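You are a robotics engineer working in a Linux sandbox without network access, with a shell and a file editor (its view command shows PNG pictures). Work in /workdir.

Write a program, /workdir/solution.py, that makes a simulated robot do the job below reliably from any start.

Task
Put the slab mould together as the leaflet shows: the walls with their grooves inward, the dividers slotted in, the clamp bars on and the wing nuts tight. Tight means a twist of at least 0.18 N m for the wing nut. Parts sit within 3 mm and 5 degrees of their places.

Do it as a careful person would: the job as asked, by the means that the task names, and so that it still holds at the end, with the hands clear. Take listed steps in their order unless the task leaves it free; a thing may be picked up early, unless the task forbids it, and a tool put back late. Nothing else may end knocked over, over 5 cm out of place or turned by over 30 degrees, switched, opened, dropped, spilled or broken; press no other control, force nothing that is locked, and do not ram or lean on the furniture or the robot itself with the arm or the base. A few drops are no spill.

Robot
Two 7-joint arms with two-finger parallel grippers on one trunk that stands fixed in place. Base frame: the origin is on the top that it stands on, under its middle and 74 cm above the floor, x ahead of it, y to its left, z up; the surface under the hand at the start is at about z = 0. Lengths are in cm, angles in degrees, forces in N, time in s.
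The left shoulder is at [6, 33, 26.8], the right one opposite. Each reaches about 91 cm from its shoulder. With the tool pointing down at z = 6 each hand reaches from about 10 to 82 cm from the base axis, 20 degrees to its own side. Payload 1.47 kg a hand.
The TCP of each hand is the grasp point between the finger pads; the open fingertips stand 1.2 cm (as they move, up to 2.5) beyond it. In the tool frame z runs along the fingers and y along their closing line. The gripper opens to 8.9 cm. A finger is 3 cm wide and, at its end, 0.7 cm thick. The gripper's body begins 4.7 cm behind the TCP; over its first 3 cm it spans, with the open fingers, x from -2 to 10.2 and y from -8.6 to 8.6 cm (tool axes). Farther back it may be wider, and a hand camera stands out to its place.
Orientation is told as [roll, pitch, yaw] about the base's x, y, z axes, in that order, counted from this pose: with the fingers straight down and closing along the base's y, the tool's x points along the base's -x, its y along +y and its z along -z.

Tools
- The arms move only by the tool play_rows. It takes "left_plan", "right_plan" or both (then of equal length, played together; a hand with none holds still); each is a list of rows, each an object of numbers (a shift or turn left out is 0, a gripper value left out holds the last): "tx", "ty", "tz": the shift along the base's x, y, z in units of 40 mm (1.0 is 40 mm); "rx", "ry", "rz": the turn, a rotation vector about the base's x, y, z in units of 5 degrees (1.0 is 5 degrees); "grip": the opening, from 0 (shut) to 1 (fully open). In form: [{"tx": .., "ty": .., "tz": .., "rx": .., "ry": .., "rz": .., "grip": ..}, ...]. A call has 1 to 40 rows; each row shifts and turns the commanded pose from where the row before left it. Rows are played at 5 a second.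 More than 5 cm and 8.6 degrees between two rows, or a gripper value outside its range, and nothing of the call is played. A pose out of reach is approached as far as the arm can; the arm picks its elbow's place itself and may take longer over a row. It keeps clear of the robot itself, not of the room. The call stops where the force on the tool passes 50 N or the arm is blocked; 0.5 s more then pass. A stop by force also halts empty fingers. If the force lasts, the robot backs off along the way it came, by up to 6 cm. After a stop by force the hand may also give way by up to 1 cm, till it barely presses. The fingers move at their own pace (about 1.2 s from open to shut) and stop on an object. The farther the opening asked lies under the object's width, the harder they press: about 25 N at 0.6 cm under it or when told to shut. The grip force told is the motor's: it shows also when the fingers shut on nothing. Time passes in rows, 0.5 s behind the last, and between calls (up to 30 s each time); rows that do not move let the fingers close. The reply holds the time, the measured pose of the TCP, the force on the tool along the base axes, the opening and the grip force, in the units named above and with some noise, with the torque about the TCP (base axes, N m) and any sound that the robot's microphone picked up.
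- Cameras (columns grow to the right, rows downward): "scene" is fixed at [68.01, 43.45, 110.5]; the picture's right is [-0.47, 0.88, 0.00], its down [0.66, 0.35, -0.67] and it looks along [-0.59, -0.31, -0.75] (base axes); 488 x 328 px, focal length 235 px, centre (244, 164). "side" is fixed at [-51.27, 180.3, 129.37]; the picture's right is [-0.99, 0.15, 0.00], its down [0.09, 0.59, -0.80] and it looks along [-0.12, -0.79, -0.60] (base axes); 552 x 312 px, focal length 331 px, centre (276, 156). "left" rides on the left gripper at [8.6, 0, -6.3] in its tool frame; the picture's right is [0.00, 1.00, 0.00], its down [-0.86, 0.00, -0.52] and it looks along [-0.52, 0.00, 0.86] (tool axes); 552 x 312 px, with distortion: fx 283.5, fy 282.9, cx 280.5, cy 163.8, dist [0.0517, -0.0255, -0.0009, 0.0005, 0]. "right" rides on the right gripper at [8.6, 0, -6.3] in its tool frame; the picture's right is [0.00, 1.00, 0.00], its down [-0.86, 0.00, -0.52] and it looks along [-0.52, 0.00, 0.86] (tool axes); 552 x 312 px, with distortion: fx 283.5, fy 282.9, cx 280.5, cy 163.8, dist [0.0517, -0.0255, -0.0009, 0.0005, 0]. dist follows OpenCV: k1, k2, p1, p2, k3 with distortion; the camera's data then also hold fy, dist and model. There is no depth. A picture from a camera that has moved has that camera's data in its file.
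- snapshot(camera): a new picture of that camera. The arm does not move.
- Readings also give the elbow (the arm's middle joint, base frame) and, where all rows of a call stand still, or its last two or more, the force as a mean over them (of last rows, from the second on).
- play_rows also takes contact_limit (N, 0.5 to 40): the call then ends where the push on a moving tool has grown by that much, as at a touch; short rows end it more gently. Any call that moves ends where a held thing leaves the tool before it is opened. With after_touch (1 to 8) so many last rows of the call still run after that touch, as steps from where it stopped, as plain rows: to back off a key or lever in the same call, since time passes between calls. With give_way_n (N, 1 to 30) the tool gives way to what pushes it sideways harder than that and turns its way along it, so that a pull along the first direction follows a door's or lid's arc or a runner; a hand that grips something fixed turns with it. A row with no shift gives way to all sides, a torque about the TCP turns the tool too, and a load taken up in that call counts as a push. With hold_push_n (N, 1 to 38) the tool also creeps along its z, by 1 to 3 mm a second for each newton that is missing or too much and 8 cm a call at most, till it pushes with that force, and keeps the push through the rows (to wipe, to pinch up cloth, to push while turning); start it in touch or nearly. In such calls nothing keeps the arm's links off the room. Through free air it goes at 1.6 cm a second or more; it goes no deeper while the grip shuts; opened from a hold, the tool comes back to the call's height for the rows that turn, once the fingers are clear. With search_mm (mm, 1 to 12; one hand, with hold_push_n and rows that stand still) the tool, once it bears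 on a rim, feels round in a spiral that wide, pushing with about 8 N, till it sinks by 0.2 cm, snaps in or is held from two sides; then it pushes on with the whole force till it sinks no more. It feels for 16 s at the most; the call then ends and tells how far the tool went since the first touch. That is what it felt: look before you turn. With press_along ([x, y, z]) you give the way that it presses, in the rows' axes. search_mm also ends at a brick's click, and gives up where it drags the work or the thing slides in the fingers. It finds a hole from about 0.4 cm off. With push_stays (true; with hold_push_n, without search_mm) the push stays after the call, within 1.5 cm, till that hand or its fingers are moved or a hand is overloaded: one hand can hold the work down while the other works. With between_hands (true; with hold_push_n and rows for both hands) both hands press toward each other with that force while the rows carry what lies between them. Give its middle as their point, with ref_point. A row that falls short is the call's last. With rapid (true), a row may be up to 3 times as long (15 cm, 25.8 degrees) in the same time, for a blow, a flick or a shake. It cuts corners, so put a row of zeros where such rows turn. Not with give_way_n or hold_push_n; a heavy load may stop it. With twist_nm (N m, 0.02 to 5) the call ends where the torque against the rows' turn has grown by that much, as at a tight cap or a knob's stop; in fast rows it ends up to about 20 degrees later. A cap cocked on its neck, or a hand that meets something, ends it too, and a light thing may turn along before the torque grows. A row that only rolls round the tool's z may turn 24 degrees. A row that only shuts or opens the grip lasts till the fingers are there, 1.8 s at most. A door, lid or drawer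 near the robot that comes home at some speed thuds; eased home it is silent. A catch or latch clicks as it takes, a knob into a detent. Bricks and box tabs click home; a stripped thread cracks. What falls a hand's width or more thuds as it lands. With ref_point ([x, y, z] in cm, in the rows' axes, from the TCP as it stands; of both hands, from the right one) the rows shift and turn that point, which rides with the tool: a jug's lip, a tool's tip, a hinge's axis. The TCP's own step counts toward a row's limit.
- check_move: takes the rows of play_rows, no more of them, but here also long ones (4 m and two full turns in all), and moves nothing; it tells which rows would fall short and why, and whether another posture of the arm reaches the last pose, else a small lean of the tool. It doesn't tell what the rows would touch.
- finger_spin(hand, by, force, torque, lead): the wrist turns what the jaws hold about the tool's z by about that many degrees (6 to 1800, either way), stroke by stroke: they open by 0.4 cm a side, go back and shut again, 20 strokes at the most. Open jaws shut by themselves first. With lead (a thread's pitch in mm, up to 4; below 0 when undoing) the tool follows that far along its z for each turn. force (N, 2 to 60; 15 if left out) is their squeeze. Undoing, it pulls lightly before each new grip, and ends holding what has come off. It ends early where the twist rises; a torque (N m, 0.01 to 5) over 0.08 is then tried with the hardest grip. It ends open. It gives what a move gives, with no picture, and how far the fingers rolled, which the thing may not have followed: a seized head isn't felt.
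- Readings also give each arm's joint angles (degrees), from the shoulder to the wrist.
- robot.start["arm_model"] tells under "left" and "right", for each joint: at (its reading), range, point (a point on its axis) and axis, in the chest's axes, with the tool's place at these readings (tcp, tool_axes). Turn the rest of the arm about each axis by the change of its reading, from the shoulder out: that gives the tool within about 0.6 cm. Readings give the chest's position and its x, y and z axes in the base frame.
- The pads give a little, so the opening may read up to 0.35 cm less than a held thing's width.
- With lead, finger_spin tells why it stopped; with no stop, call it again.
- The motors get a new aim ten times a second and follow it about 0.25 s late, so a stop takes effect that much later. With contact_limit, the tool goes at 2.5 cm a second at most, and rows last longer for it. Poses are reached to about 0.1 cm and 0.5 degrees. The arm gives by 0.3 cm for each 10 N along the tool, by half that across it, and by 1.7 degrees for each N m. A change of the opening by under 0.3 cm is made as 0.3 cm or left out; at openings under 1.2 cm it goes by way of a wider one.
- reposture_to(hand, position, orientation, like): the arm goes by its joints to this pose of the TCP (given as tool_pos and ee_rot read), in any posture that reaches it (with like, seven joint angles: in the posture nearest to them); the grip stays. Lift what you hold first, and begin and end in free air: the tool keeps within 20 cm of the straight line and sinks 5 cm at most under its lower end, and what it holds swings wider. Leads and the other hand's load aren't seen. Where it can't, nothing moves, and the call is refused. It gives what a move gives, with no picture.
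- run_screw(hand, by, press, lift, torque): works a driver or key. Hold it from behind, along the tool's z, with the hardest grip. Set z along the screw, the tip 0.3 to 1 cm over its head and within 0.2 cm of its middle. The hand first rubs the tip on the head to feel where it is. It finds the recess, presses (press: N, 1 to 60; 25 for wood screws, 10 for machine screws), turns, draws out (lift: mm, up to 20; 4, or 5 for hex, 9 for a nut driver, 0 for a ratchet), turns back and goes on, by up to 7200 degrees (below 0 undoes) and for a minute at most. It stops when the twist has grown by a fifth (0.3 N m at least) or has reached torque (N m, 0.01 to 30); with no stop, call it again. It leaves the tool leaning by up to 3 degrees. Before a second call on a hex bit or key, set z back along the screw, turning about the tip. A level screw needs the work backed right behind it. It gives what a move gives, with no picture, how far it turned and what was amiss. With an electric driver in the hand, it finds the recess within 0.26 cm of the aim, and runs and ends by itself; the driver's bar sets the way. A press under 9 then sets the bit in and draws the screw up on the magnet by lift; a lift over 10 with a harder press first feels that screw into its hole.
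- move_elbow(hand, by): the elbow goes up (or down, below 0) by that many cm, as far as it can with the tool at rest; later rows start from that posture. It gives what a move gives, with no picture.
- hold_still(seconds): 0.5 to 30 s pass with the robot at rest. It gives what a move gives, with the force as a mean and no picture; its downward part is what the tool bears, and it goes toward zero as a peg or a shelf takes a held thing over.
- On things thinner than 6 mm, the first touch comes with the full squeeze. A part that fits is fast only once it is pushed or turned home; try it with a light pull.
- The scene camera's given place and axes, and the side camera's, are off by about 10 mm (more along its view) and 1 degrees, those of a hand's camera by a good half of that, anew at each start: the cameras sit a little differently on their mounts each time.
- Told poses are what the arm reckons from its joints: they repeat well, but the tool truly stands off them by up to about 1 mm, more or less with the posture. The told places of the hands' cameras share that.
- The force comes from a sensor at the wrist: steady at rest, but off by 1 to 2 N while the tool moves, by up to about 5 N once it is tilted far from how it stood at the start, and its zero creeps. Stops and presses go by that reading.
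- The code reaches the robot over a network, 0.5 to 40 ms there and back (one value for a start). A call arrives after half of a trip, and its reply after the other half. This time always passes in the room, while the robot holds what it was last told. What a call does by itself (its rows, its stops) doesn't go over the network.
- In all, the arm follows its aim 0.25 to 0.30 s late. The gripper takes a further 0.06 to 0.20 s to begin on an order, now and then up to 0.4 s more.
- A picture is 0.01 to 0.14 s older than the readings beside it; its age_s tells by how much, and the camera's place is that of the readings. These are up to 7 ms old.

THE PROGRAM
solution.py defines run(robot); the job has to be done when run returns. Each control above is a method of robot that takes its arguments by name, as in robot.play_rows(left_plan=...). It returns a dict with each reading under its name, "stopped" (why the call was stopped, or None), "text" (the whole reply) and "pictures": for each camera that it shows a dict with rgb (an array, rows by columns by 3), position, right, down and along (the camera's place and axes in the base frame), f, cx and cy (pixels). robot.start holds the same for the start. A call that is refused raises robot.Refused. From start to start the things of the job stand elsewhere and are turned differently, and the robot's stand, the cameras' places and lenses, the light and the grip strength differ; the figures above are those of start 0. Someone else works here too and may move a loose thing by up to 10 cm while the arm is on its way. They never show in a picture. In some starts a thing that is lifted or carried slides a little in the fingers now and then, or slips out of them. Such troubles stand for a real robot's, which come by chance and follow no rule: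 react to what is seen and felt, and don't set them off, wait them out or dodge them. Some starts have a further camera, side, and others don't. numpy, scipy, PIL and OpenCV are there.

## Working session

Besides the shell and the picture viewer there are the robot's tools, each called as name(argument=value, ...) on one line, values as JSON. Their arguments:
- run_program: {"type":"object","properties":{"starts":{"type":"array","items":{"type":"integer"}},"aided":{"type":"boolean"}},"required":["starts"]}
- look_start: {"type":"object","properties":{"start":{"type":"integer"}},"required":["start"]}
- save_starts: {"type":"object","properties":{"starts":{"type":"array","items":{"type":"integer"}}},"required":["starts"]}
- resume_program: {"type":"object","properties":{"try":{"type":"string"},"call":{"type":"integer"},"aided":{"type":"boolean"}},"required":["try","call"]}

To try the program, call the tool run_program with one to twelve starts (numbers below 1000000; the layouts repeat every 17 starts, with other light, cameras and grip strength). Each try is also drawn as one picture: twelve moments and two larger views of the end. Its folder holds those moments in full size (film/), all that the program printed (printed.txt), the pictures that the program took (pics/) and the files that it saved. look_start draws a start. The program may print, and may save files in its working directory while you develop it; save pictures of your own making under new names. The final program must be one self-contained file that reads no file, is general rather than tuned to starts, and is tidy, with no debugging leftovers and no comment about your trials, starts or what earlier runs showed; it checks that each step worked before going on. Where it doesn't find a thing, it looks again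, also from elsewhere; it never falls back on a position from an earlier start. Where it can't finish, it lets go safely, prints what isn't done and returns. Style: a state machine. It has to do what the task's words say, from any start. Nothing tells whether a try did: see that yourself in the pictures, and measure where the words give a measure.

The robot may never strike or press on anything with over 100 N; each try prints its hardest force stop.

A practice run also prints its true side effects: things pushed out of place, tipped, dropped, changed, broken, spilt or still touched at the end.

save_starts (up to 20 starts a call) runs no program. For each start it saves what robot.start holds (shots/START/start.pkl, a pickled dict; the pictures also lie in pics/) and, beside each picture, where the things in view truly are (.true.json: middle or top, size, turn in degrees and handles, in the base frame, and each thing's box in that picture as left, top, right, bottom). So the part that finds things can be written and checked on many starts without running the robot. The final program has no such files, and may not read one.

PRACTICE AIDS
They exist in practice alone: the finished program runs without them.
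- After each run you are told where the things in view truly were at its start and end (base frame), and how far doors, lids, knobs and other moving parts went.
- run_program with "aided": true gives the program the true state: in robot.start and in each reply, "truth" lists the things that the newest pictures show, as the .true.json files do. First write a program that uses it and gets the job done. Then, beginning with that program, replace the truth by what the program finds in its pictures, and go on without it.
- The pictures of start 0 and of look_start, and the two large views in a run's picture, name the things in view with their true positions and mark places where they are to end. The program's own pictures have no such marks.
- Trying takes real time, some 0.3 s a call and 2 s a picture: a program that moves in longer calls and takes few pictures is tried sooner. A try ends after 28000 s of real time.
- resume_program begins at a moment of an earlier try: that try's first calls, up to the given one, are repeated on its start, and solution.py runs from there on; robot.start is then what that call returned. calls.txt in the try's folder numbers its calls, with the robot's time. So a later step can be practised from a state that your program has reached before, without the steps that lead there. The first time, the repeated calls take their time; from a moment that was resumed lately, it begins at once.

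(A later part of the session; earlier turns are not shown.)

```bash
cd /workdir && ls && wc -l src/*
```

```text
an1.py
ba.py
base_lib.py
build.sh
cal1.py
devlog.py
dry.py
dryall.sh
exp1.py
exp10.py
exp2.py
exp3.py
exp4.py
exp5.py
exp6.py
exp7.py
exp8.py
exp9.py
fit_base.py
fit_div.py
fit_walls.py
fitgeo.py
gripfit.py
layouts.py
lg.sh
montage.py
o1.py
o2.py
off.py
out.txt
pics
res.sh
runs
shots
show.py
show_truth.py
solution.py
src
start0
stop.py
t1.py
t10.py
t11.py
t12.py
t13.py
t14.py
t15.py
t16.py
t17.py
t2.py
t20.py
t21.py
t22.py
t23.py
t24.py
t25.py
t26.py
t27.py
t28.py
t29.py
t3.py
t4.py
t5.py
t6.py
t7.py
t8.py
t9.py
tmp
vlib.py
   119 src/a_head.py
    85 src/b_boxes.py
   298 src/c_arm.py
   181 src/d_parts.py
   202 src/e_camera.py
   190 src/f_find.py
   118 src/f_nuts.py
   104 src/f_strays.py
    96 src/fa_mould.py
   214 src/g_room.py
   241 src/ga_grips.py
   593 src/h_job.py
  2441 total
```

```bash
cd /workdir && cat src/h_job.py | sed -n 1,420p
```

```text
# ---------------------------------------------------------------- the job

OUTLOOKS = ((28, 20, 42), (44, 14, 42), (14, 52, 42))
PECKS = [(0, 0, 0), (0, 0.06, 0), (0, -0.06, 0), (0.07, 0, 0), (-0.07, 0, 0), (0, 0, 0.4), (0, 0, -0.4),
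         (0.06, 0.1, 0), (-0.06, -0.1, 0), (-0.12, 0.05, 0), (0.12, -0.05, 0)]
NUT_PECKS = [np.zeros(3)] + [radius * direction(angle) for radius, step in ((0.13, 60), (0.26, 30))
                             for angle in range(90, 450, step)]
NUDGES = [(0, 0), (0.09, 0), (-0.09, 0), (0.17, 0), (-0.17, 0), (0, 0.09), (0, -0.09)]
REACHES = [(0, 0), (0, 0.2), (0, -0.2), (0, 0.4), (0, -0.4), (0.4, 0), (-0.4, 0)]
TIGHT = 0.36  # N m, with a margin for the noise of the reading and for settling
STROKE_END = 195
SLACK = 90  # degrees by which a wing nut first stays short of the bar
SETBACKS_PER_PART, SETBACKS_IN_ALL = 8, 30


class Job:
    """The state machine. Each state is a method that returns the next state, or None at the end."""

    def __init__(self, robot):
        link = Link(robot)
        self.arms = [Arm(link, hand) for hand in HANDS]
        self.room = Room(self.arms)
        self.planner = Planner(self.room)
        self.views, self.bench = [], None
        self.plan = self.goal = self.sought = self.stray = None
        self.setbacks = self.all_setbacks = 0

    @property
    def mould(self):
        return self.room.mould

    @property
    def hold(self):
        return self.plan.holds[0]

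    def nearest_first(self, point):
        return sorted(self.arms, key=lambda arm: np.linalg.norm((point - arm.chain.shoulder)[:2]))

    # ------------------------------------------------------------ finding everything

    def look_around(self):
        """Each hand turns on the spot, high up, to find the base and the leaflet."""
        for arm in self.arms:
            arm.line(arm.pose.at_height(max(38, arm.pose.p[2])))
            spot = arm.pose.p
            if self.setbacks:
                spot = OUTLOOKS[self.setbacks % len(OUTLOOKS)] * np.array([1, np.sign(arm.chain.shoulder[1]), 1])
                self.room.park(self.room.other(arm))
            azimuth = heading(spot - arm.chain.shoulder)
            rolls = np.linspace(30, 330, 5)[::1 if (arm.pose.yaw + 180 - azimuth) % 360 < 180 else -1]
            arm.reposture(Pose(spot, tool_axes(azimuth + rolls[0])))
            for roll in rolls:
                arm.line(Pose(spot, tool_axes(azimuth + roll)))
                self.views.append(self.room.view(arm))
            arm.straighten()
        base = find_base(self.views)
        if base is None:
            raise Trouble("the base was not found")
        for arm in self.arms:
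            white_balance(self.views, base, arm.eye)
        leaflet = find_leaflet(self.views, base)
        if leaflet is None:
            raise Trouble("the leaflet was not found")
        self.room.mould, self.room.fixtures = Mould(base), leaflet_boxes(leaflet) + wall_boxes(leaflet)
        self.room.other_work = leaflet_boxes(leaflet, 36, 120)
        self.bench = Pose(base.p, leaflet.R)
        return self.calibrate

    def calibrate(self):
        """Views of the base from all round give its place, and how the cameras sit on the hands."""
        base = self.mould.base
        middle = base.pose(FLOOR_TOP * Z)
        for arm in self.nearest_first(middle)[::-1]:
            poses = self.room.viewpoints(arm, middle, 30, 5)
            poses += self.room.viewpoints(arm, middle, 25, 2, slants=(0, 15, 45))[::-1]
            self.views += self.room.views_from(arm, poses)
        eyes, trials = [arm.eye for arm in self.arms], []
        for quarter in (0, 90):
            for eye in eyes:
                eye.error = np.zeros(6)
            group = Group([Thing(BASE, base.pose.turned(quarter * Z))], (1, 1, 0.05, 0, 0, 4))
            fit(self.views, [group], eyes=eyes, reaches=(12, 9) + COARSE)
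            trials.append((group.quality, group.things[0].pose, [eye.error for eye in eyes]))
        quality, base.pose, errors = max(trials, key=lambda trial: trial[0])
        log('  calibrate', [t[0] for t in trials], base.pose.p, base.pose.yaw, errors)
        if quality < 0.6:
            raise Trouble("the base's outline does not fit the pictures")
        for eye, error in zip(eyes, errors):
            eye.error = error
            white_balance(self.views, base.pose, eye)
        return self.survey

    def look_over(self, spots, distance, count):
        """Views of spots on the bench, each by the nearer arm that can see it."""
        plans = {arm: [] for arm in self.arms}
        for spot in spots:
            wanted = count
            for arm in self.nearest_first(spot):
                poses = self.room.viewpoints(arm, spot, distance, wanted) if wanted else []
                plans[arm] += poses
                wanted -= len(poses)
        return [view for arm, poses in plans.items() for view in self.room.views_from(arm, poses)]

    def survey(self):
        """Finds the parts in their holders and the wing nuts on the bench."""
        room, base = self.room, self.mould.base
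        self.views += self.look_over(self.bench([(x, 3, 3) for x in (-36, -22, 22, 36)]), 30, 2)
        for kinds, count in (([LONG_WALL], 2), ([SHORT_WALL], 2), ([ONE_SLOT, TWO_SLOT], 3), ([BAR], 2)):
            frame = self.bench.at_height(base.pose.p[2] + HOLDER_TOP)
            room.loose += find_standing(self.views, kinds, frame, (56, 28), room.things, count)
        groups = [Group([base], (1, 1, 0.1, 0, 0, 4))] + [Group([thing], LOOSE) for thing in room.loose]
        fit(self.views, groups, eyes=[arm.eye for arm in self.arms], reaches=(5,) + FINE)
        self.mould.level = base.pose.p[2]
        for kinds, width, rim in (((LONG_WALL, SHORT_WALL), 20.0, 2.5), ((ONE_SLOT, TWO_SLOT), 21.5, 1.75)):
            parts = [thing for thing in room.loose if thing.kind in kinds]
            if parts:
                holder = Holder(parts, self.bench, width, rim)
                room.fixtures += holder.boxes
                room.free_spots += holder.free_spots
                room.other_work += holder.beyond if ONE_SLOT in kinds else Boxes()
        room.loose += find_nuts(self.views, self.bench, (65, 50), (0.9,), room.things)
        log('  eyes', [a.eye.error for a in self.arms], [round(g.quality, 2) for g in groups], 'base', base.pose.p, base.pose.yaw)
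        log(*['  found %s %s %.1f\n' % (t.kind.name, t.middle, t.pose.yaw) for t in room.loose])
        self.setbacks = 0
        return self.make_room

    def make_room(self):
        """Where a place lies too near a shoulder for either hand, draws the empty base a little way on by a rail."""
        base, shift = self.mould.base, self.planner.best_slide()
        log('  slide', shift)
        holds = [hold for hold in self.planner.picks(base, RAIL_GRIPS)
                 if self.room.effort(hold.arm, (base.pose @ hold.grip.pose).moved(shift), 1, base) < math.inf]
        if not shift.any() or not holds:
            return self.choose
        arm, grip = holds[0].arm, holds[0].grip
        self.room.park(self.room.other(arm))
        arm.set_opening(grip.opening)
        self.room.go(arm, (base.pose @ grip.pose).raised(8))
        arm.straighten()
        self.mould.measure([self.room.view(arm)], self.room.things)
        goal = base.pose @ grip.pose
        arm.line(goal.raised(1.5))
        arm.feel(goal.p - arm.pose.p)
        if arm.pose.p[2] > goal.p[2] + 0.3 or not grip.fits(arm.shut()):
            arm.release(grip.opening)
            raise Trouble("the fingers missed the base's rail")
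        start = arm.pose.p
        arm.feel(shift, limit=25, step=0.3)
        log('  slid', arm.pose.p - start, arm.wrench())
        self.mould.move_to(base.pose.moved((arm.pose.p - start) * [1, 1, 0]))
        arm.release(grip.opening)
        self.mould.measure([self.room.view(arm)], self.room.things)
        return self.choose

    def find_mould(self):
        """Looks for the mould anew, from all sides."""
        base = self.mould.base.pose
        for arm in self.arms:
            self.room.back_out(arm)
        views = self.look_over([base(FLOOR_TOP * Z)], 36, 5)
        found = find_base(views)
        if found is None:
            raise MouldMoved("the mould was not found")
        self.mould.move_to(flat(*found.p[:2], base.p[2], base.yaw + wrap(found.yaw - base.yaw, 90)))
        self.mould.measure(views, self.room.things, 1.5)
        return self.regroup

    def find(self, views, kind, point, radius):
        """Adds a part that the views show near a point to those known; tells whether there was one."""
        if kind is NUT:
            found = find_nuts(views, flat(*point[:2]), (radius, radius), (0.9, 3.0, 8.5), self.room.things)
        else:
            found = list(filter(None, [find_stray(views, kind, point, radius, self.room.things)]))
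        log('  find', kind.name, point, [(t.middle, t.pose.R[2]) for t in found])
        self.room.loose += found
        self.stray = min(found, key=lambda thing: np.linalg.norm(thing.middle - point), default=None)
        return bool(found)

    def search_near(self):
        """Looks from all sides where a part was last known to be, and then round that spot."""
        kind, spot = self.sought[0], np.r_[self.sought[1][:2], 2.0]
        views = self.look_over([spot], 28, 4)
        if not self.find(views, kind, spot, 15):
            views += self.look_over([spot + 17 * direction(angle) for angle in range(0, 360, 90)], 30, 2)
            self.find(views, kind, spot, 30)
        return self.choose

    def search_wide(self):
        """Looks over the whole bench, spot by spot, for a part of the kind that is wanted next."""
        kind = self.mould.open_places()[0].kind
        spots = self.bench([(x, y, 2) for x in (0, -28, 28, -52, 52) for y in (4, -20)])
        for spot in spots:
            if self.find(self.look_over([spot], 32, 3), kind, spot, 20):
                return self.choose
        print(f"No {kind.name} was found.")
        return self.give_up

    # ------------------------------------------------------------ fetching a part

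    def choose(self):
        """Chooses the next part, its place, the hands and the grips; a part that had strayed goes first."""
        places = self.mould.open_places()
        if not places:
            return self.tighten if self.mould.untried else self.finish
        things = [thing for thing in self.room.loose if thing.kind is places[0].kind]
        if not things:
            return self.search_wide
        for place, thing in itertools.product(places, things):
            if self.mould.contains(place, thing):
                return self.adopt(place, thing)
        self.plan = self.planner.plan(places, [self.stray]) if self.stray in things else None
        self.plan = self.plan or self.planner.plan(places, things)
        if not self.plan:
            self.room.other_work = Boxes()
            self.room.loose.remove(things[0])
            raise Missing(f"no way was found to fetch a {things[0].kind.name}", things[0].kind, things[0].middle)
        log('  plan', self.plan.thing.kind.name, self.plan.thing.middle, [(h.arm.hand, h.grip.pose.p, h.grip.pose.R[:, 2], round(h.cost, 1), h.place and h.place.pose.p, h.turn) for h in self.plan.holds], [m.p for m in self.plan.meetings], self.plan.spot and self.plan.spot.p)
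        return self.hover

    def adopt(self, place, thing):
        """Goes on with a part that has slipped into its place."""
        if thing.kind is not NUT:
            self.room.loose.remove(thing)
            place.thing = Thing(place.kind, self.mould.target(place))
            return self.choose
        thing.pose = flat(*self.mould.target(place).p[:2], self.mould.base.pose.p[2] + THREAD_TOP, thing.pose.yaw)
        self.reach_nut(place, thing)
        self.room.loose.remove(thing)
        thing.pose = self.target.at_height(self.target.p[2] + self.nut_gap() - 0.1).turned(-self.swept(thing.pose.yaw) * Z)
        self.hold.arm.set_opening(STROKE_OPENING)
        return self.run_down

    def hover(self):
        """Looks at the part from just above; if it has moved, the plan is made anew."""
        thing, arm, grip = self.plan.thing, self.hold.arm, self.hold.grip
        pose, stance = thing.pose, thing.stance
        self.room.park(self.room.other(arm))
        arm.set_opening(grip.opening)
        self.room.go(arm, (pose @ grip.pose).backed(7))
        arm.straighten()
        if not relocate(thing, self.room.view(arm), self.room.things):
            self.room.loose.remove(thing)
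            raise Missing(f"the {thing.kind.name} is not where it was", thing.kind, thing.middle)
        self.goal = thing.stance @ stance.inv() @ pose @ grip.pose
        shift, turn = pose.gap(thing.pose)
        log('  relocated', thing.middle, shift, turn)
        return self.choose if np.linalg.norm(shift) > 1 or np.linalg.norm(turn) > 15 else self.pick_up

    def pick_up(self):
        """Feels down to the part, shuts the fingers on it and lifts it."""
        thing, arm, grip = self.plan.thing, self.hold.arm, self.hold.grip
        along = self.goal.R[:, 2]
        arm.line(self.goal.backed(3.5))
        touched = arm.feel(self.goal.p + 0.3 * grip.low * along - arm.pose.p, step=0.3)
        log('  down', touched, arm.pose.gap(self.goal))
        if touched and (self.goal.p - arm.pose.p) @ along > 0.5:
            arm.release(grip.opening)
            raise Trouble(f"the fingers met something at the {thing.kind.name}")
        if touched:
            arm.play([row(-(0.12 + finger_reach(grip.width) - finger_reach(grip.opening)) * along), row()])
        width = arm.shut()
        log('  gripped', width, grip.width, arm.pose.gap(self.goal))
        if not (grip.fits(width) or self.plan.spot and width > 0.2):
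            arm.release(grip.opening)
            raise Trouble(f"the fingers missed the {thing.kind.name}")
        self.room.loose.remove(thing)
        arm.take(thing)
        if arm.feel(2 * Z, limit=10, step=0.4):
            arm.release(grip.opening)
            raise Missing(f"the {thing.kind.name} did not come free", thing.kind, thing.middle)
        arm.line(self.room.within_reach(arm, arm.pose.raised(5)))
        return self.carry

    def carry(self):
        if len(self.plan.holds) > 1:
            return self.hand_over
        return self.lay_down if self.plan.spot else self.line_up

    def hand_over(self):
        """The other hand takes the part in free air."""
        giving, taking = self.plan.holds[:2]
        giver, taker = giving.arm, taking.arm
        self.room.park(taker)
        self.room.go(giver, self.plan.meetings[0] @ giver.held.pose.inv())
        giver.straighten()
        taker.set_opening(taking.grip.opening)
        self.room.go(taker, (giver.load.pose @ taking.grip.pose).backed(7))
        load = giver.load
        refit(load, [self.room.view(giver), self.room.view(taker)], (0.3, 0.15, 0.3, 2, 5, 2), giver.pose.backed(-2))
        giver.held.pose = giver.pose.inv() @ load.pose
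        if not self.reach_for(giver, taker, taking.grip):
            raise Trouble(f"the {taker.hand} hand could not take the {load.kind.name}")
        taker.take(Thing(load.kind, giver.load.pose @ taking.grip.symmetry))
        taking.grip = taking.grip.mirrored(taking.grip.symmetry)
        del self.plan.holds[0], self.plan.meetings[0]
        giver.release(giving.grip.opening)
        self.room.park(giver)
        return self.carry

    @staticmethod
    def reach_for(giver, taker, grip):
        """Feels in with open fingers, a little to one side after each bump; tells whether they got the part."""
        for aside in REACHES:
            giver.check_hold()
            goal = giver.load.pose @ grip.pose @ Pose(np.r_[aside, 0])
            taker.line(goal.backed(3.5))
            taker.feel(goal.p - taker.pose.p, limit=2.5, step=0.25)
            log('  reach', aside, taker.pose.gap(goal))
            if np.linalg.norm(goal.p - taker.pose.p) < 0.3 and grip.fits(taker.shut()):
                log('  taken', taker.opening, taker.wrench())
                return True
            taker.release(grip.opening)
        return False

    def lay_down(self):
        """Lays the part on a free spot, to be fetched from there."""
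        arm, kind = self.hold.arm, self.plan.thing.kind
        self.room.park(self.room.other(arm))
        self.room.go(arm, self.plan.spot.raised(6))
        arm.line(self.plan.spot.raised(2))
        if not arm.feel(-3 * Z, limit=2.0):
            raise Trouble(f"the {kind.name} found nothing to lie on")
        self.sought = kind, arm.pose.p
        self.setbacks += 1
        arm.release(arm.opening + 2)
        return self.search_near if self.setbacks <= SETBACKS_PER_PART else self.give_up

    # ------------------------------------------------------------ putting it in its place

    @property
    def target(self):
        return self.mould.target(self.hold.place, self.hold.turn)

    @property
    def foot(self):
        """Height of the held part's foot over the base's."""
        return self.hold.arm.load.pose.p[2] - self.mould.base.pose.p[2]

    def aim(self, height, aside=(0, 0, 0)):
        """The tool's pose that holds the part over its place, with its foot at a height; aside is x, y and yaw."""
        part = self.target.at_height(self.mould.base.pose.p[2] + height) @ flat(aside[0], aside[1], 0, aside[2])
        return part @ self.hold.arm.held.pose.inv()

    def measure(self, doubt):
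        """One view shows both the held part and the mould."""
        arm = self.hold.arm
        view, load = self.room.view(arm), arm.load
        if load.kind is not NUT:
            refit(load, [view], (doubt, 0.1, 0, 0, 0, 0.3), Pose(arm.pose.p, load.pose.R))
            arm.held.pose = arm.pose.inv() @ load.pose
        self.mould.measure([view], self.room.things + [load], doubt)

    def line_up(self):
        """Brings the part over its place; a touch on the rest beside it levels the part and tells its height."""
        arm, place = self.hold.arm, self.hold.place
        self.room.park(self.room.other(arm))
        self.room.go(arm, self.aim(STUD_TOP + 2.5))
        arm.straighten()
        self.measure(1.0)
        aside = self.mould.base.pose.R @ (place.rest - place.pose.p) * [1, 1, 0]
        arm.follow([self.aim(height).moved(aside) for height in (STUD_TOP + 2.5, place.rest[2] + 1.5)])
        touched = arm.feel(-2.5 * Z, limit=3 if place.kind is NUT else 7, step=0.12)
        log('  rest', touched, round(self.foot - place.rest[2], 3), arm.wrench())
        if touched:
            load = arm.load.pose
            level = load.turned(math.degrees(load.R[2, 0]) * load.R[:, 1], arm.pose(1.5 * Z))
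            arm.held.pose = arm.pose.inv() @ level.at_height(self.mould.base.pose.p[2] + place.rest[2])
        arm.line(arm.pose.raised(place.entry + 0.6 - self.foot))
        if not touched:
            raise Trouble(f"the {place.kind.name} did not meet the mould")
        for _ in range(2):
            arm.settle(self.aim(place.entry + 0.5))
            self.measure(0.15)
            log('  line up', arm.pose.gap(self.aim(place.entry + 0.5)))
        return self.seat

    def seat(self):
        """Lowers the part very gently, a little to one side each time that it stands on a rim."""
        arm, place = self.hold.arm, self.hold.place
        pecks, limit = (NUT_PECKS, 2.0) if place.kind is NUT else (PECKS, 1.0)
        for aside in pecks:
            arm.settle(self.aim(place.entry + 0.3, aside))
            log('   peck', aside, self.target.local(arm.load.pose.p), round(wrap(arm.load.pose.yaw - self.target.yaw), 2))
            arm.feel((place.entry - 0.45 - self.foot) * Z, limit=limit, step=0.06)
            log('     at', round(self.foot - place.entry, 2), self.target.local(arm.load.pose.p))
            if self.foot < place.entry - 0.3 and self.press_home():
                self.plan.thing.pose = self.target.at_height(self.mould.base.pose.p[2] + place.home)
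                return self.run_down if place.kind is NUT else self.let_go
            arm.play(rows_between(arm.pose, arm.pose.raised(place.entry + 0.3 - self.foot), 0.5))
        raise Trouble(f"the {place.kind.name} did not go in")

    def press_home(self):
        """Slides the part down in its guides, with a nudge where it catches; tells whether it is seated."""
        arm, place = self.hold.arm, self.hold.place
        axes, last = self.target.R[:, :2], np.zeros(2)
        for nudge in np.array(NUDGES):
            if nudge.any():
                arm.play([row(0.25 * Z), row(axes @ (nudge - last))])
                last = nudge
            arm.feel((place.home - 0.3 - self.foot) * Z, limit=4.5)
            log('   pressed', nudge, round(self.foot - place.home, 2), [w @ self.target.R for w in arm.wrench()])
            if self.foot < place.home + 0.15:
                return True
        return False

    def let_go(self):
        """Lets go, presses the part's far end down, and checks from above that the part is in its place."""
        arm, place, grip = self.hold.arm, self.hold.place, self.hold.grip
        thing = Thing(place.kind, self.target)
        arm.set_opening(grip.opening)
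        arm.line(arm.pose.raised(5))
        far = -np.sign(grip.pose.p[0]) * place.kind.length
        if abs(self.press(thing, far * np.array([0.3, 0.15, 0]), 12)) > 0.3:
            raise Missing(f"the {place.kind.name} is not down in its place", place.kind, thing.middle)
        place.thing = thing
        arm.line((thing.pose @ grip.pose).backed(7))
        arm.set_opening(FULL_OPEN)
        astray = self.mould.measure([self.room.view(arm)], self.room.things)
```

```bash
cd /workdir && cat src/h_job.py | sed -n 420,600p; cat devlog.py stop.py exp5.py build.sh res.sh lg.sh
```

```text
        astray = self.mould.measure([self.room.view(arm)], self.room.things)
        log(*['     %s %s %.2f\n' % (p.kind.name, (self.mould.base.pose.inv() @ p.thing.pose).p - p.pose.p, wrap((self.mould.base.pose.inv() @ p.thing.pose).yaw - p.pose.yaw, 180)) for p in self.mould.places if p.thing])
        if thing in astray:
            place.thing = None
            raise Missing(f"the {place.kind.name} does not sit in its place", place.kind, thing.middle)
        self.setbacks = 0
        return self.choose

    def press(self, thing, spots, force):
        """Presses on a part with shut fingers, at the first spot in reach; returns by how much it stands too high."""
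        arm, start = self.hold.arm, self.hold.arm.pose
        tips = [Pose(thing.pose((spot, 0, thing.kind.height)), start.R) for spot in spots]
        tools = [tip.backed(finger_reach(0)).raised(1.5 * abs(start.R[2, 0])) for tip in tips]
        hand, obstacles = gripper_boxes(0), self.room.obstacles(arm)
        tool = next((tool for tool in tools if self.room.gap(arm, tool.raised(1), hand, obstacles, 4) > 0.5), tools[-1])
        arm.shut()
        arm.follow([tool.at_height(start.p[2]), tool.raised(1.6)])
        arm.feel(-2.4 * Z, limit=force, step=0.2)
        excess = arm.pose.p[2] - tool.p[2]
        log('  press', thing.kind.name, thing.pose.local(tool.p), round(excess, 3), arm.read('contact_force'))
        arm.line(tool.at_height(start.p[2]))
        return excess

    # ------------------------------------------------------------ the wing nuts

    def reach_nut(self, place, nut):
        """Brings open fingers down round a wing nut that is on its stud."""
        puts = self.planner.puts([place], nut)
        if not puts:
            raise Trouble("no hand can turn the wing nut")
        self.plan = Plan(nut, puts[:1])
        arm = self.hold.arm
        self.room.park(self.room.other(arm))
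        arm.set_opening(STROKE_OPENING)
        self.room.go(arm, self.stroke_pose.raised(STROKE_LIFT))
        arm.straighten()
        self.mould.measure([self.room.view(arm)], self.room.things)
        arm.line(self.stroke_pose.raised(1.5))
        if arm.feel(self.stroke_pose.p - arm.pose.p, step=0.3):
            raise Trouble("the fingers met something at the wing nut")

    def swept(self, yaw):
        """How many degrees into a stroke a wing nut's yaw lies."""
        return wrap(self.target.yaw - yaw - 100) + 100

    @property
    def stroke_pose(self):
        """The tool's pose on the wing nut, as early in a stroke as its wings allow."""
        nut = self.plan.thing.pose
        angle = wrap(self.swept(nut.yaw) - 80, 180) + 80
        return self.target.at_height(nut.p[2] + 0.1).turned(-angle * Z) @ self.hold.grip.pose

    def regrip(self):
        """Opens the fingers, rolls back and takes the wings anew."""
        arm, start = self.hold.arm, self.stroke_pose
        arm.held = None
        back = self.swept(arm.pose.yaw + 180) - self.swept(start.yaw + 180)
        arm.play([row(opening=STROKE_OPENING)] + roll_rows(back, 22.5))
        arm.play(rows_between(arm.pose, start) + [row(opening=0)])
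        log('  regrip', round(self.swept(start.yaw + 180)), arm.opening, arm.pose.gap(start), arm.read('contact_force'), arm.link.reading['clock'])
        if not self.hold.grip.fits(arm.opening):
            arm.release(STROKE_OPENING, STROKE_LIFT)
            self.hold.place.thing = None
            raise Missing("the fingers missed the wing nut on its stud", NUT, start.p)

    def turn_nut(self, angle, step, **limit):
        """Screws the wing nut on by an angle, or to the end of the stroke; tells whether it was stopped early."""
        arm, nut = self.hold.arm, self.plan.thing
        if arm.held or arm.opening > 1 or self.swept(arm.pose.yaw + 180) > STROKE_END - 15:
            self.regrip()
        before = self.swept(arm.pose.yaw + 180)
        stopped = arm.play(roll_rows(-min(angle, STROKE_END - before), step), **limit)
        turned = self.swept(arm.pose.yaw + 180) - before
        nut.pose = flat(*self.target.p[:2], nut.pose.p[2] - THREAD_PITCH * turned / 360, arm.pose.yaw + 180)
        log('   turned', round(turned, 1), bool(stopped), 'deg %.0f' % ((self.target.p[2] - nut.pose.p[2]) * 3600), arm.read('contact_force'), arm.read('wrist_torque'), arm.opening, said(arm.link.reading['text']))
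        return stopped is not None

    def nut_gap(self):
        """How far the wing nut is over the bar, as a touch on its wings tells."""
        self.hold.arm.release(STROKE_OPENING, 3)
        return self.press(Thing(NUT, self.target), [0], 3)

    def run_down(self):
        """Spins the wing nut down to just over the bar, for one tight nut alone would tip the bar up."""
        nut, place = self.plan.thing, self.hold.place
        for _ in range(16):
            left = (nut.pose.p[2] - self.target.p[2]) / THREAD_PITCH * 360 - SLACK
            if left < 10 or self.turn_nut(left, 22.5, twist_nm=0.2):
                break
        if abs(self.nut_gap()) > 0.3:
            raise Missing("the wing nut has not gone down its stud", NUT, nut.middle)
        place.thing, self.setbacks = nut, 0
        return self.choose

    def tighten(self):
        """Turns the next wing nut till it meets the bar, then step by step till it bears the twist of a tight one."""
        place = self.mould.untried[0]
        self.reach_nut(place, place.thing)
        arm = self.hold.arm
        idle = arm.twist(2)
        for _ in range(6):
            if self.turn_nut(180, 5, twist_nm=0.15):
                break
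        for _ in range(40):
            self.turn_nut(4, 2)
            twist = arm.read("wrist_torque")[2] - idle
            twist = arm.twist(6) - idle if twist > TIGHT - 0.12 else twist
            log('    twist', round(twist, 3), round(idle, 3))
            if twist > TIGHT:
                arm.release(STROKE_OPENING, STROKE_LIFT)
                del self.mould.untried[0]
                self.setbacks = 0
                return self.choose
        arm.release(STROKE_OPENING, STROKE_LIFT)
        raise Trouble("the wing nut does not get tight")

    # ------------------------------------------------------------ setbacks and the end

    def setback(self, state, trouble):
        """The state to go on with after a trouble."""
        print(f"Setback: {trouble}.")
        self.setbacks += 1
        self.all_setbacks += 1
        if state in (self.give_up, self.finish):
            return None
        if self.setbacks > SETBACKS_PER_PART or self.all_setbacks > SETBACKS_IN_ALL:
            return self.give_up
        if state in (self.look_around, self.calibrate):
            return self.look_around
        if isinstance(trouble, MouldMoved) or state == self.find_mould:
            return self.find_mould
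        if isinstance(trouble, Missing):
            self.sought = trouble.kind, trouble.point
            return self.search_near
        if state in (self.hover, self.pick_up):
            self.planner.failed_picks.append(self.plan.thing.pose @ self.hold.grip.pose)
        return self.regroup

    def regroup(self):
        """Lifts the hands clear, and takes the job up again."""
        for arm in self.arms:
            self.room.back_out(arm)
        return self.carry if any(arm.held for arm in self.arms) else self.choose

    def give_up(self):
        """Lays down what a hand still holds."""
        for arm in self.arms:
            if arm.held:
                with contextlib.suppress(Trouble):
                    self.room.go(arm, (self.plan.thing.pose @ arm.held.pose.inv()).raised(3))
                arm.feel(-arm.pose.p[2] * Z, step=0.3)
                arm.release(arm.opening + 1.5)
        return self.finish

    def finish(self):
        """Takes the hands away, and tells what isn't done."""
        places = self.mould.places if self.mould else [place for step in leaflet_steps() for place in step]
        left = [place.kind.name for place in places if not place.thing]
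        left += ["tightening the wing nuts"] if not self.mould or self.mould.untried else []
        print("Not done: " + ", ".join(left) + "." if left else "The mould is put together.")
        for arm in self.arms:
            with contextlib.suppress(Trouble):
                self.room.park(arm)
        return None


def run(robot):
    job = Job(robot)
    state = job.look_around
    while state:
        try:
            state = state()
        except Trouble as trouble:
            state = job.setback(state, trouble)


# ================= dev only
import pickle, time
np.set_printoptions(precision=3,suppress=True,linewidth=200)
OUT=open('out.txt','w')
def log(*a): print(*a,file=OUT,flush=True)
def st(tag,a): log(tag,a.hand,a.pose.p,a.read('ee_rot'),a.read('joint angles'),'F',a.read('contact_force'),'T',a.read('wrist_torque'),'w',a.opening,a.read('grasp_force'))
SHOTS=[]; TAG=['']
_view=Room.view
def _v(self,arm):
    v=_view(self,arm); r=arm.link.reading
    SHOTS.append(dict(hand=arm.hand,tag=TAG[0],picture=r['pictures'][arm.hand],reading={k:x for k,x in r.items() if k not in('pictures','text')})); v.number=len(SHOTS)-1
    return v
Room.view=_v
_ti=Trouble.__init__
def _t(self,*a): log('   TROUBLE',*a); Exception.__init__(self,*a)
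Trouble.__init__=_t
_rep=Arm.reposture
def _r(self,goal): log('   reposture',self.hand,self.read('joint angles')); _rep(self,goal)
Arm.reposture=_r
def dump(robot): pickle.dump(dict(shots=SHOTS,start={k:v for k,v in robot.start.items() if k!='pictures'}),open('shots.pkl','wb'))
_arr=Arm.follow
def _a(self,path,step=3.0):
    j=self.read('joint angles'); goal=path[-1]
    try: _arr(self,path,step)
    except Trouble:
        log('     from',j,'goal',goal.p,self.chain.solve(goal,True)); st('     at',self); log('     ',said(self.link.reading['text'])); raise
Arm.follow=_a
import io, base64, zlib
CALLS=[0]
_call=Link.call
def _c(self,name,**k):
    r=_call(self,name,**k); CALLS[0]+=1; return r
Link.call=_c
def _named():
    d={k:v for k,v in globals().items() if isinstance(v,(type,Kind)) and getattr(v,'__module__','')==Kind.__module__}
    return d
class _P(pickle.Pickler):
    def persistent_id(s,o):
        if isinstance(o,Link): return 'link'
        if isinstance(o,View): return 'view'
        return s.names.get(id(o))
def save_state(job,state):
    f=io.BytesIO(); p=_P(f); p.names={id(v):k for k,v in _named().items()}; job.reading={k:x for k,x in job.arms[0].link.reading.items() if k not in('pictures','text','truth')}; p.dump((job,state.__name__))
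    STATES[CALLS[0]]=base64.b64encode(zlib.compress(f.getvalue())).decode()
STATES={}
def load_state(robot,text):
    link=Link(robot)
    class U(pickle.Unpickler):
        def persistent_load(s,k): return link if k=='link' else None if k=='view' else globals()[k]
    job,name=U(io.BytesIO(zlib.decompress(base64.b64decode(text)))).load()
    job.views=[]
    return job,getattr(job,name)
def dump(robot):
    pickle.dump(dict(shots=SHOTS,start={k:v for k,v in robot.start.items() if k!='pictures'}),open('shots.pkl','wb'))
    pickle.dump(STATES,open('states.pkl','wb'))
RESUME=None
JOB=[None]
def STOP(job,state): return False
_ls=load_state
def load_state(robot,text):
    job,state=_ls(robot,text)
    for t in job.room.things+([job.plan.thing] if job.plan else []): t.views=[v for v in t.views if v]
    upgrade(job)
    return job,state
def said(t): return ' | '.join(l for l in t.split('\n') if not l.startswith(('left_','right_','chest','clock')) and 'joints allow' not in l)[:400]

def upgrade(job):
    room=job.room
    room.__dict__.setdefault('chance',np.random.default_rng(0))
    for a in job.arms: a.__dict__.setdefault('balked',False); c=functools.partial(Boxes.column,*a.chain.shoulder[:2]); a.stem=c(6.4,0,1.5)+c(5,0,33)
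    m=room.mould
    if m:
        m.__dict__.setdefault('untried',[m.steps[-1][c] for c in (0,3,1,2)]*2)
        for p in m.places: p.home=THREAD_TOP if p.kind is NUT else p.pose.p[2]
    if 'other_work' not in room.__dict__:
        f=room.fixtures; foot=Pose(f.centres[2],f.axes[2])@Pose((0,-29.75,-75))
        room.fixtures=leaflet_boxes(foot)+wall_boxes(foot)+Boxes(f.centres[3:],f.axes[3:],f.halves[3:]); room.other_work=leaflet_boxes(foot,36,120)
        parts=[t for t in room.loose if t.kind in (ONE_SLOT,TWO_SLOT)]
        if parts: room.other_work+=Holder(parts,job.bench,21.5,1.75).beyond

_T0=time.time()
def STOP(job,state): return time.time()-_T0>3600 or job.all_setbacks>12

def run(robot):
    if RESUME: CALLS[0]=RESUME[0]; job,state=load_state(robot,RESUME[1])
    else: job=Job(robot); state=job.look_around
    t0=time.time(); JOB[0]=job
    try:
        while state:
            save_state(job,state)
            TAG[0]=state.__name__; log('==',state.__name__,'call',CALLS[0],'real',round(time.time()-t0),'clock',job.arms[0].link.reading['clock'],'shot',len(SHOTS))
            if STOP(job,state): break
            try: state=state()
            except Trouble as trouble: state=job.setback(state,trouble)
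        log('end',round(time.time()-t0),len(SHOTS),'setbacks',job.all_setbacks)
    except Exception:
        import traceback; log(traceback.format_exc()); print(traceback.format_exc())
    finally: dump(robot)
#!/bin/bash
# usage: build.sh [extra dev files]; without extras: the final program (log lines stripped)
cd /workdir
if [ $# -eq 0 ]; then cat src/*.py | grep -v '^\s*log(' > solution.py; else cat src/*.py "$@" > solution.py; fi
cat src/*.py > tmp/lib.py
#!/bin/bash
# usage: res.sh RUN CALL [exp]  -> solution.py that resumes there
cd /workdir; python - "$1" "$2" <<'P'
import pickle,sys
S=pickle.load(open(f'runs/{sys.argv[1]}/states.pkl','rb')); c=int(sys.argv[2])
open('tmp/resume.py','w').write(f'\nRESUME=({c},{S[c]!r})\n')
P
./build.sh devlog.py tmp/resume.py ${3:-exp5.py}
#!/bin/bash
# compact log: lg.sh RUN [from-call] [grep -v pattern]
sed -e 's/np.float64(\([^)]*\))/\1/g; s/array(\(\[[^]]*\]\))/\1/g; s/  */ /g; s/\[ /[/g; s/ ,/,/g; s/ \]/]/g' runs/$1/out.txt | awk -v c=${2:-0} '/^== /{on=($4>=c)} on' | grep -v -E "reposture|notches|singles|standing|^ ?$|^== carry${3:+|$3}" | cut -c1-${W:-200}
```

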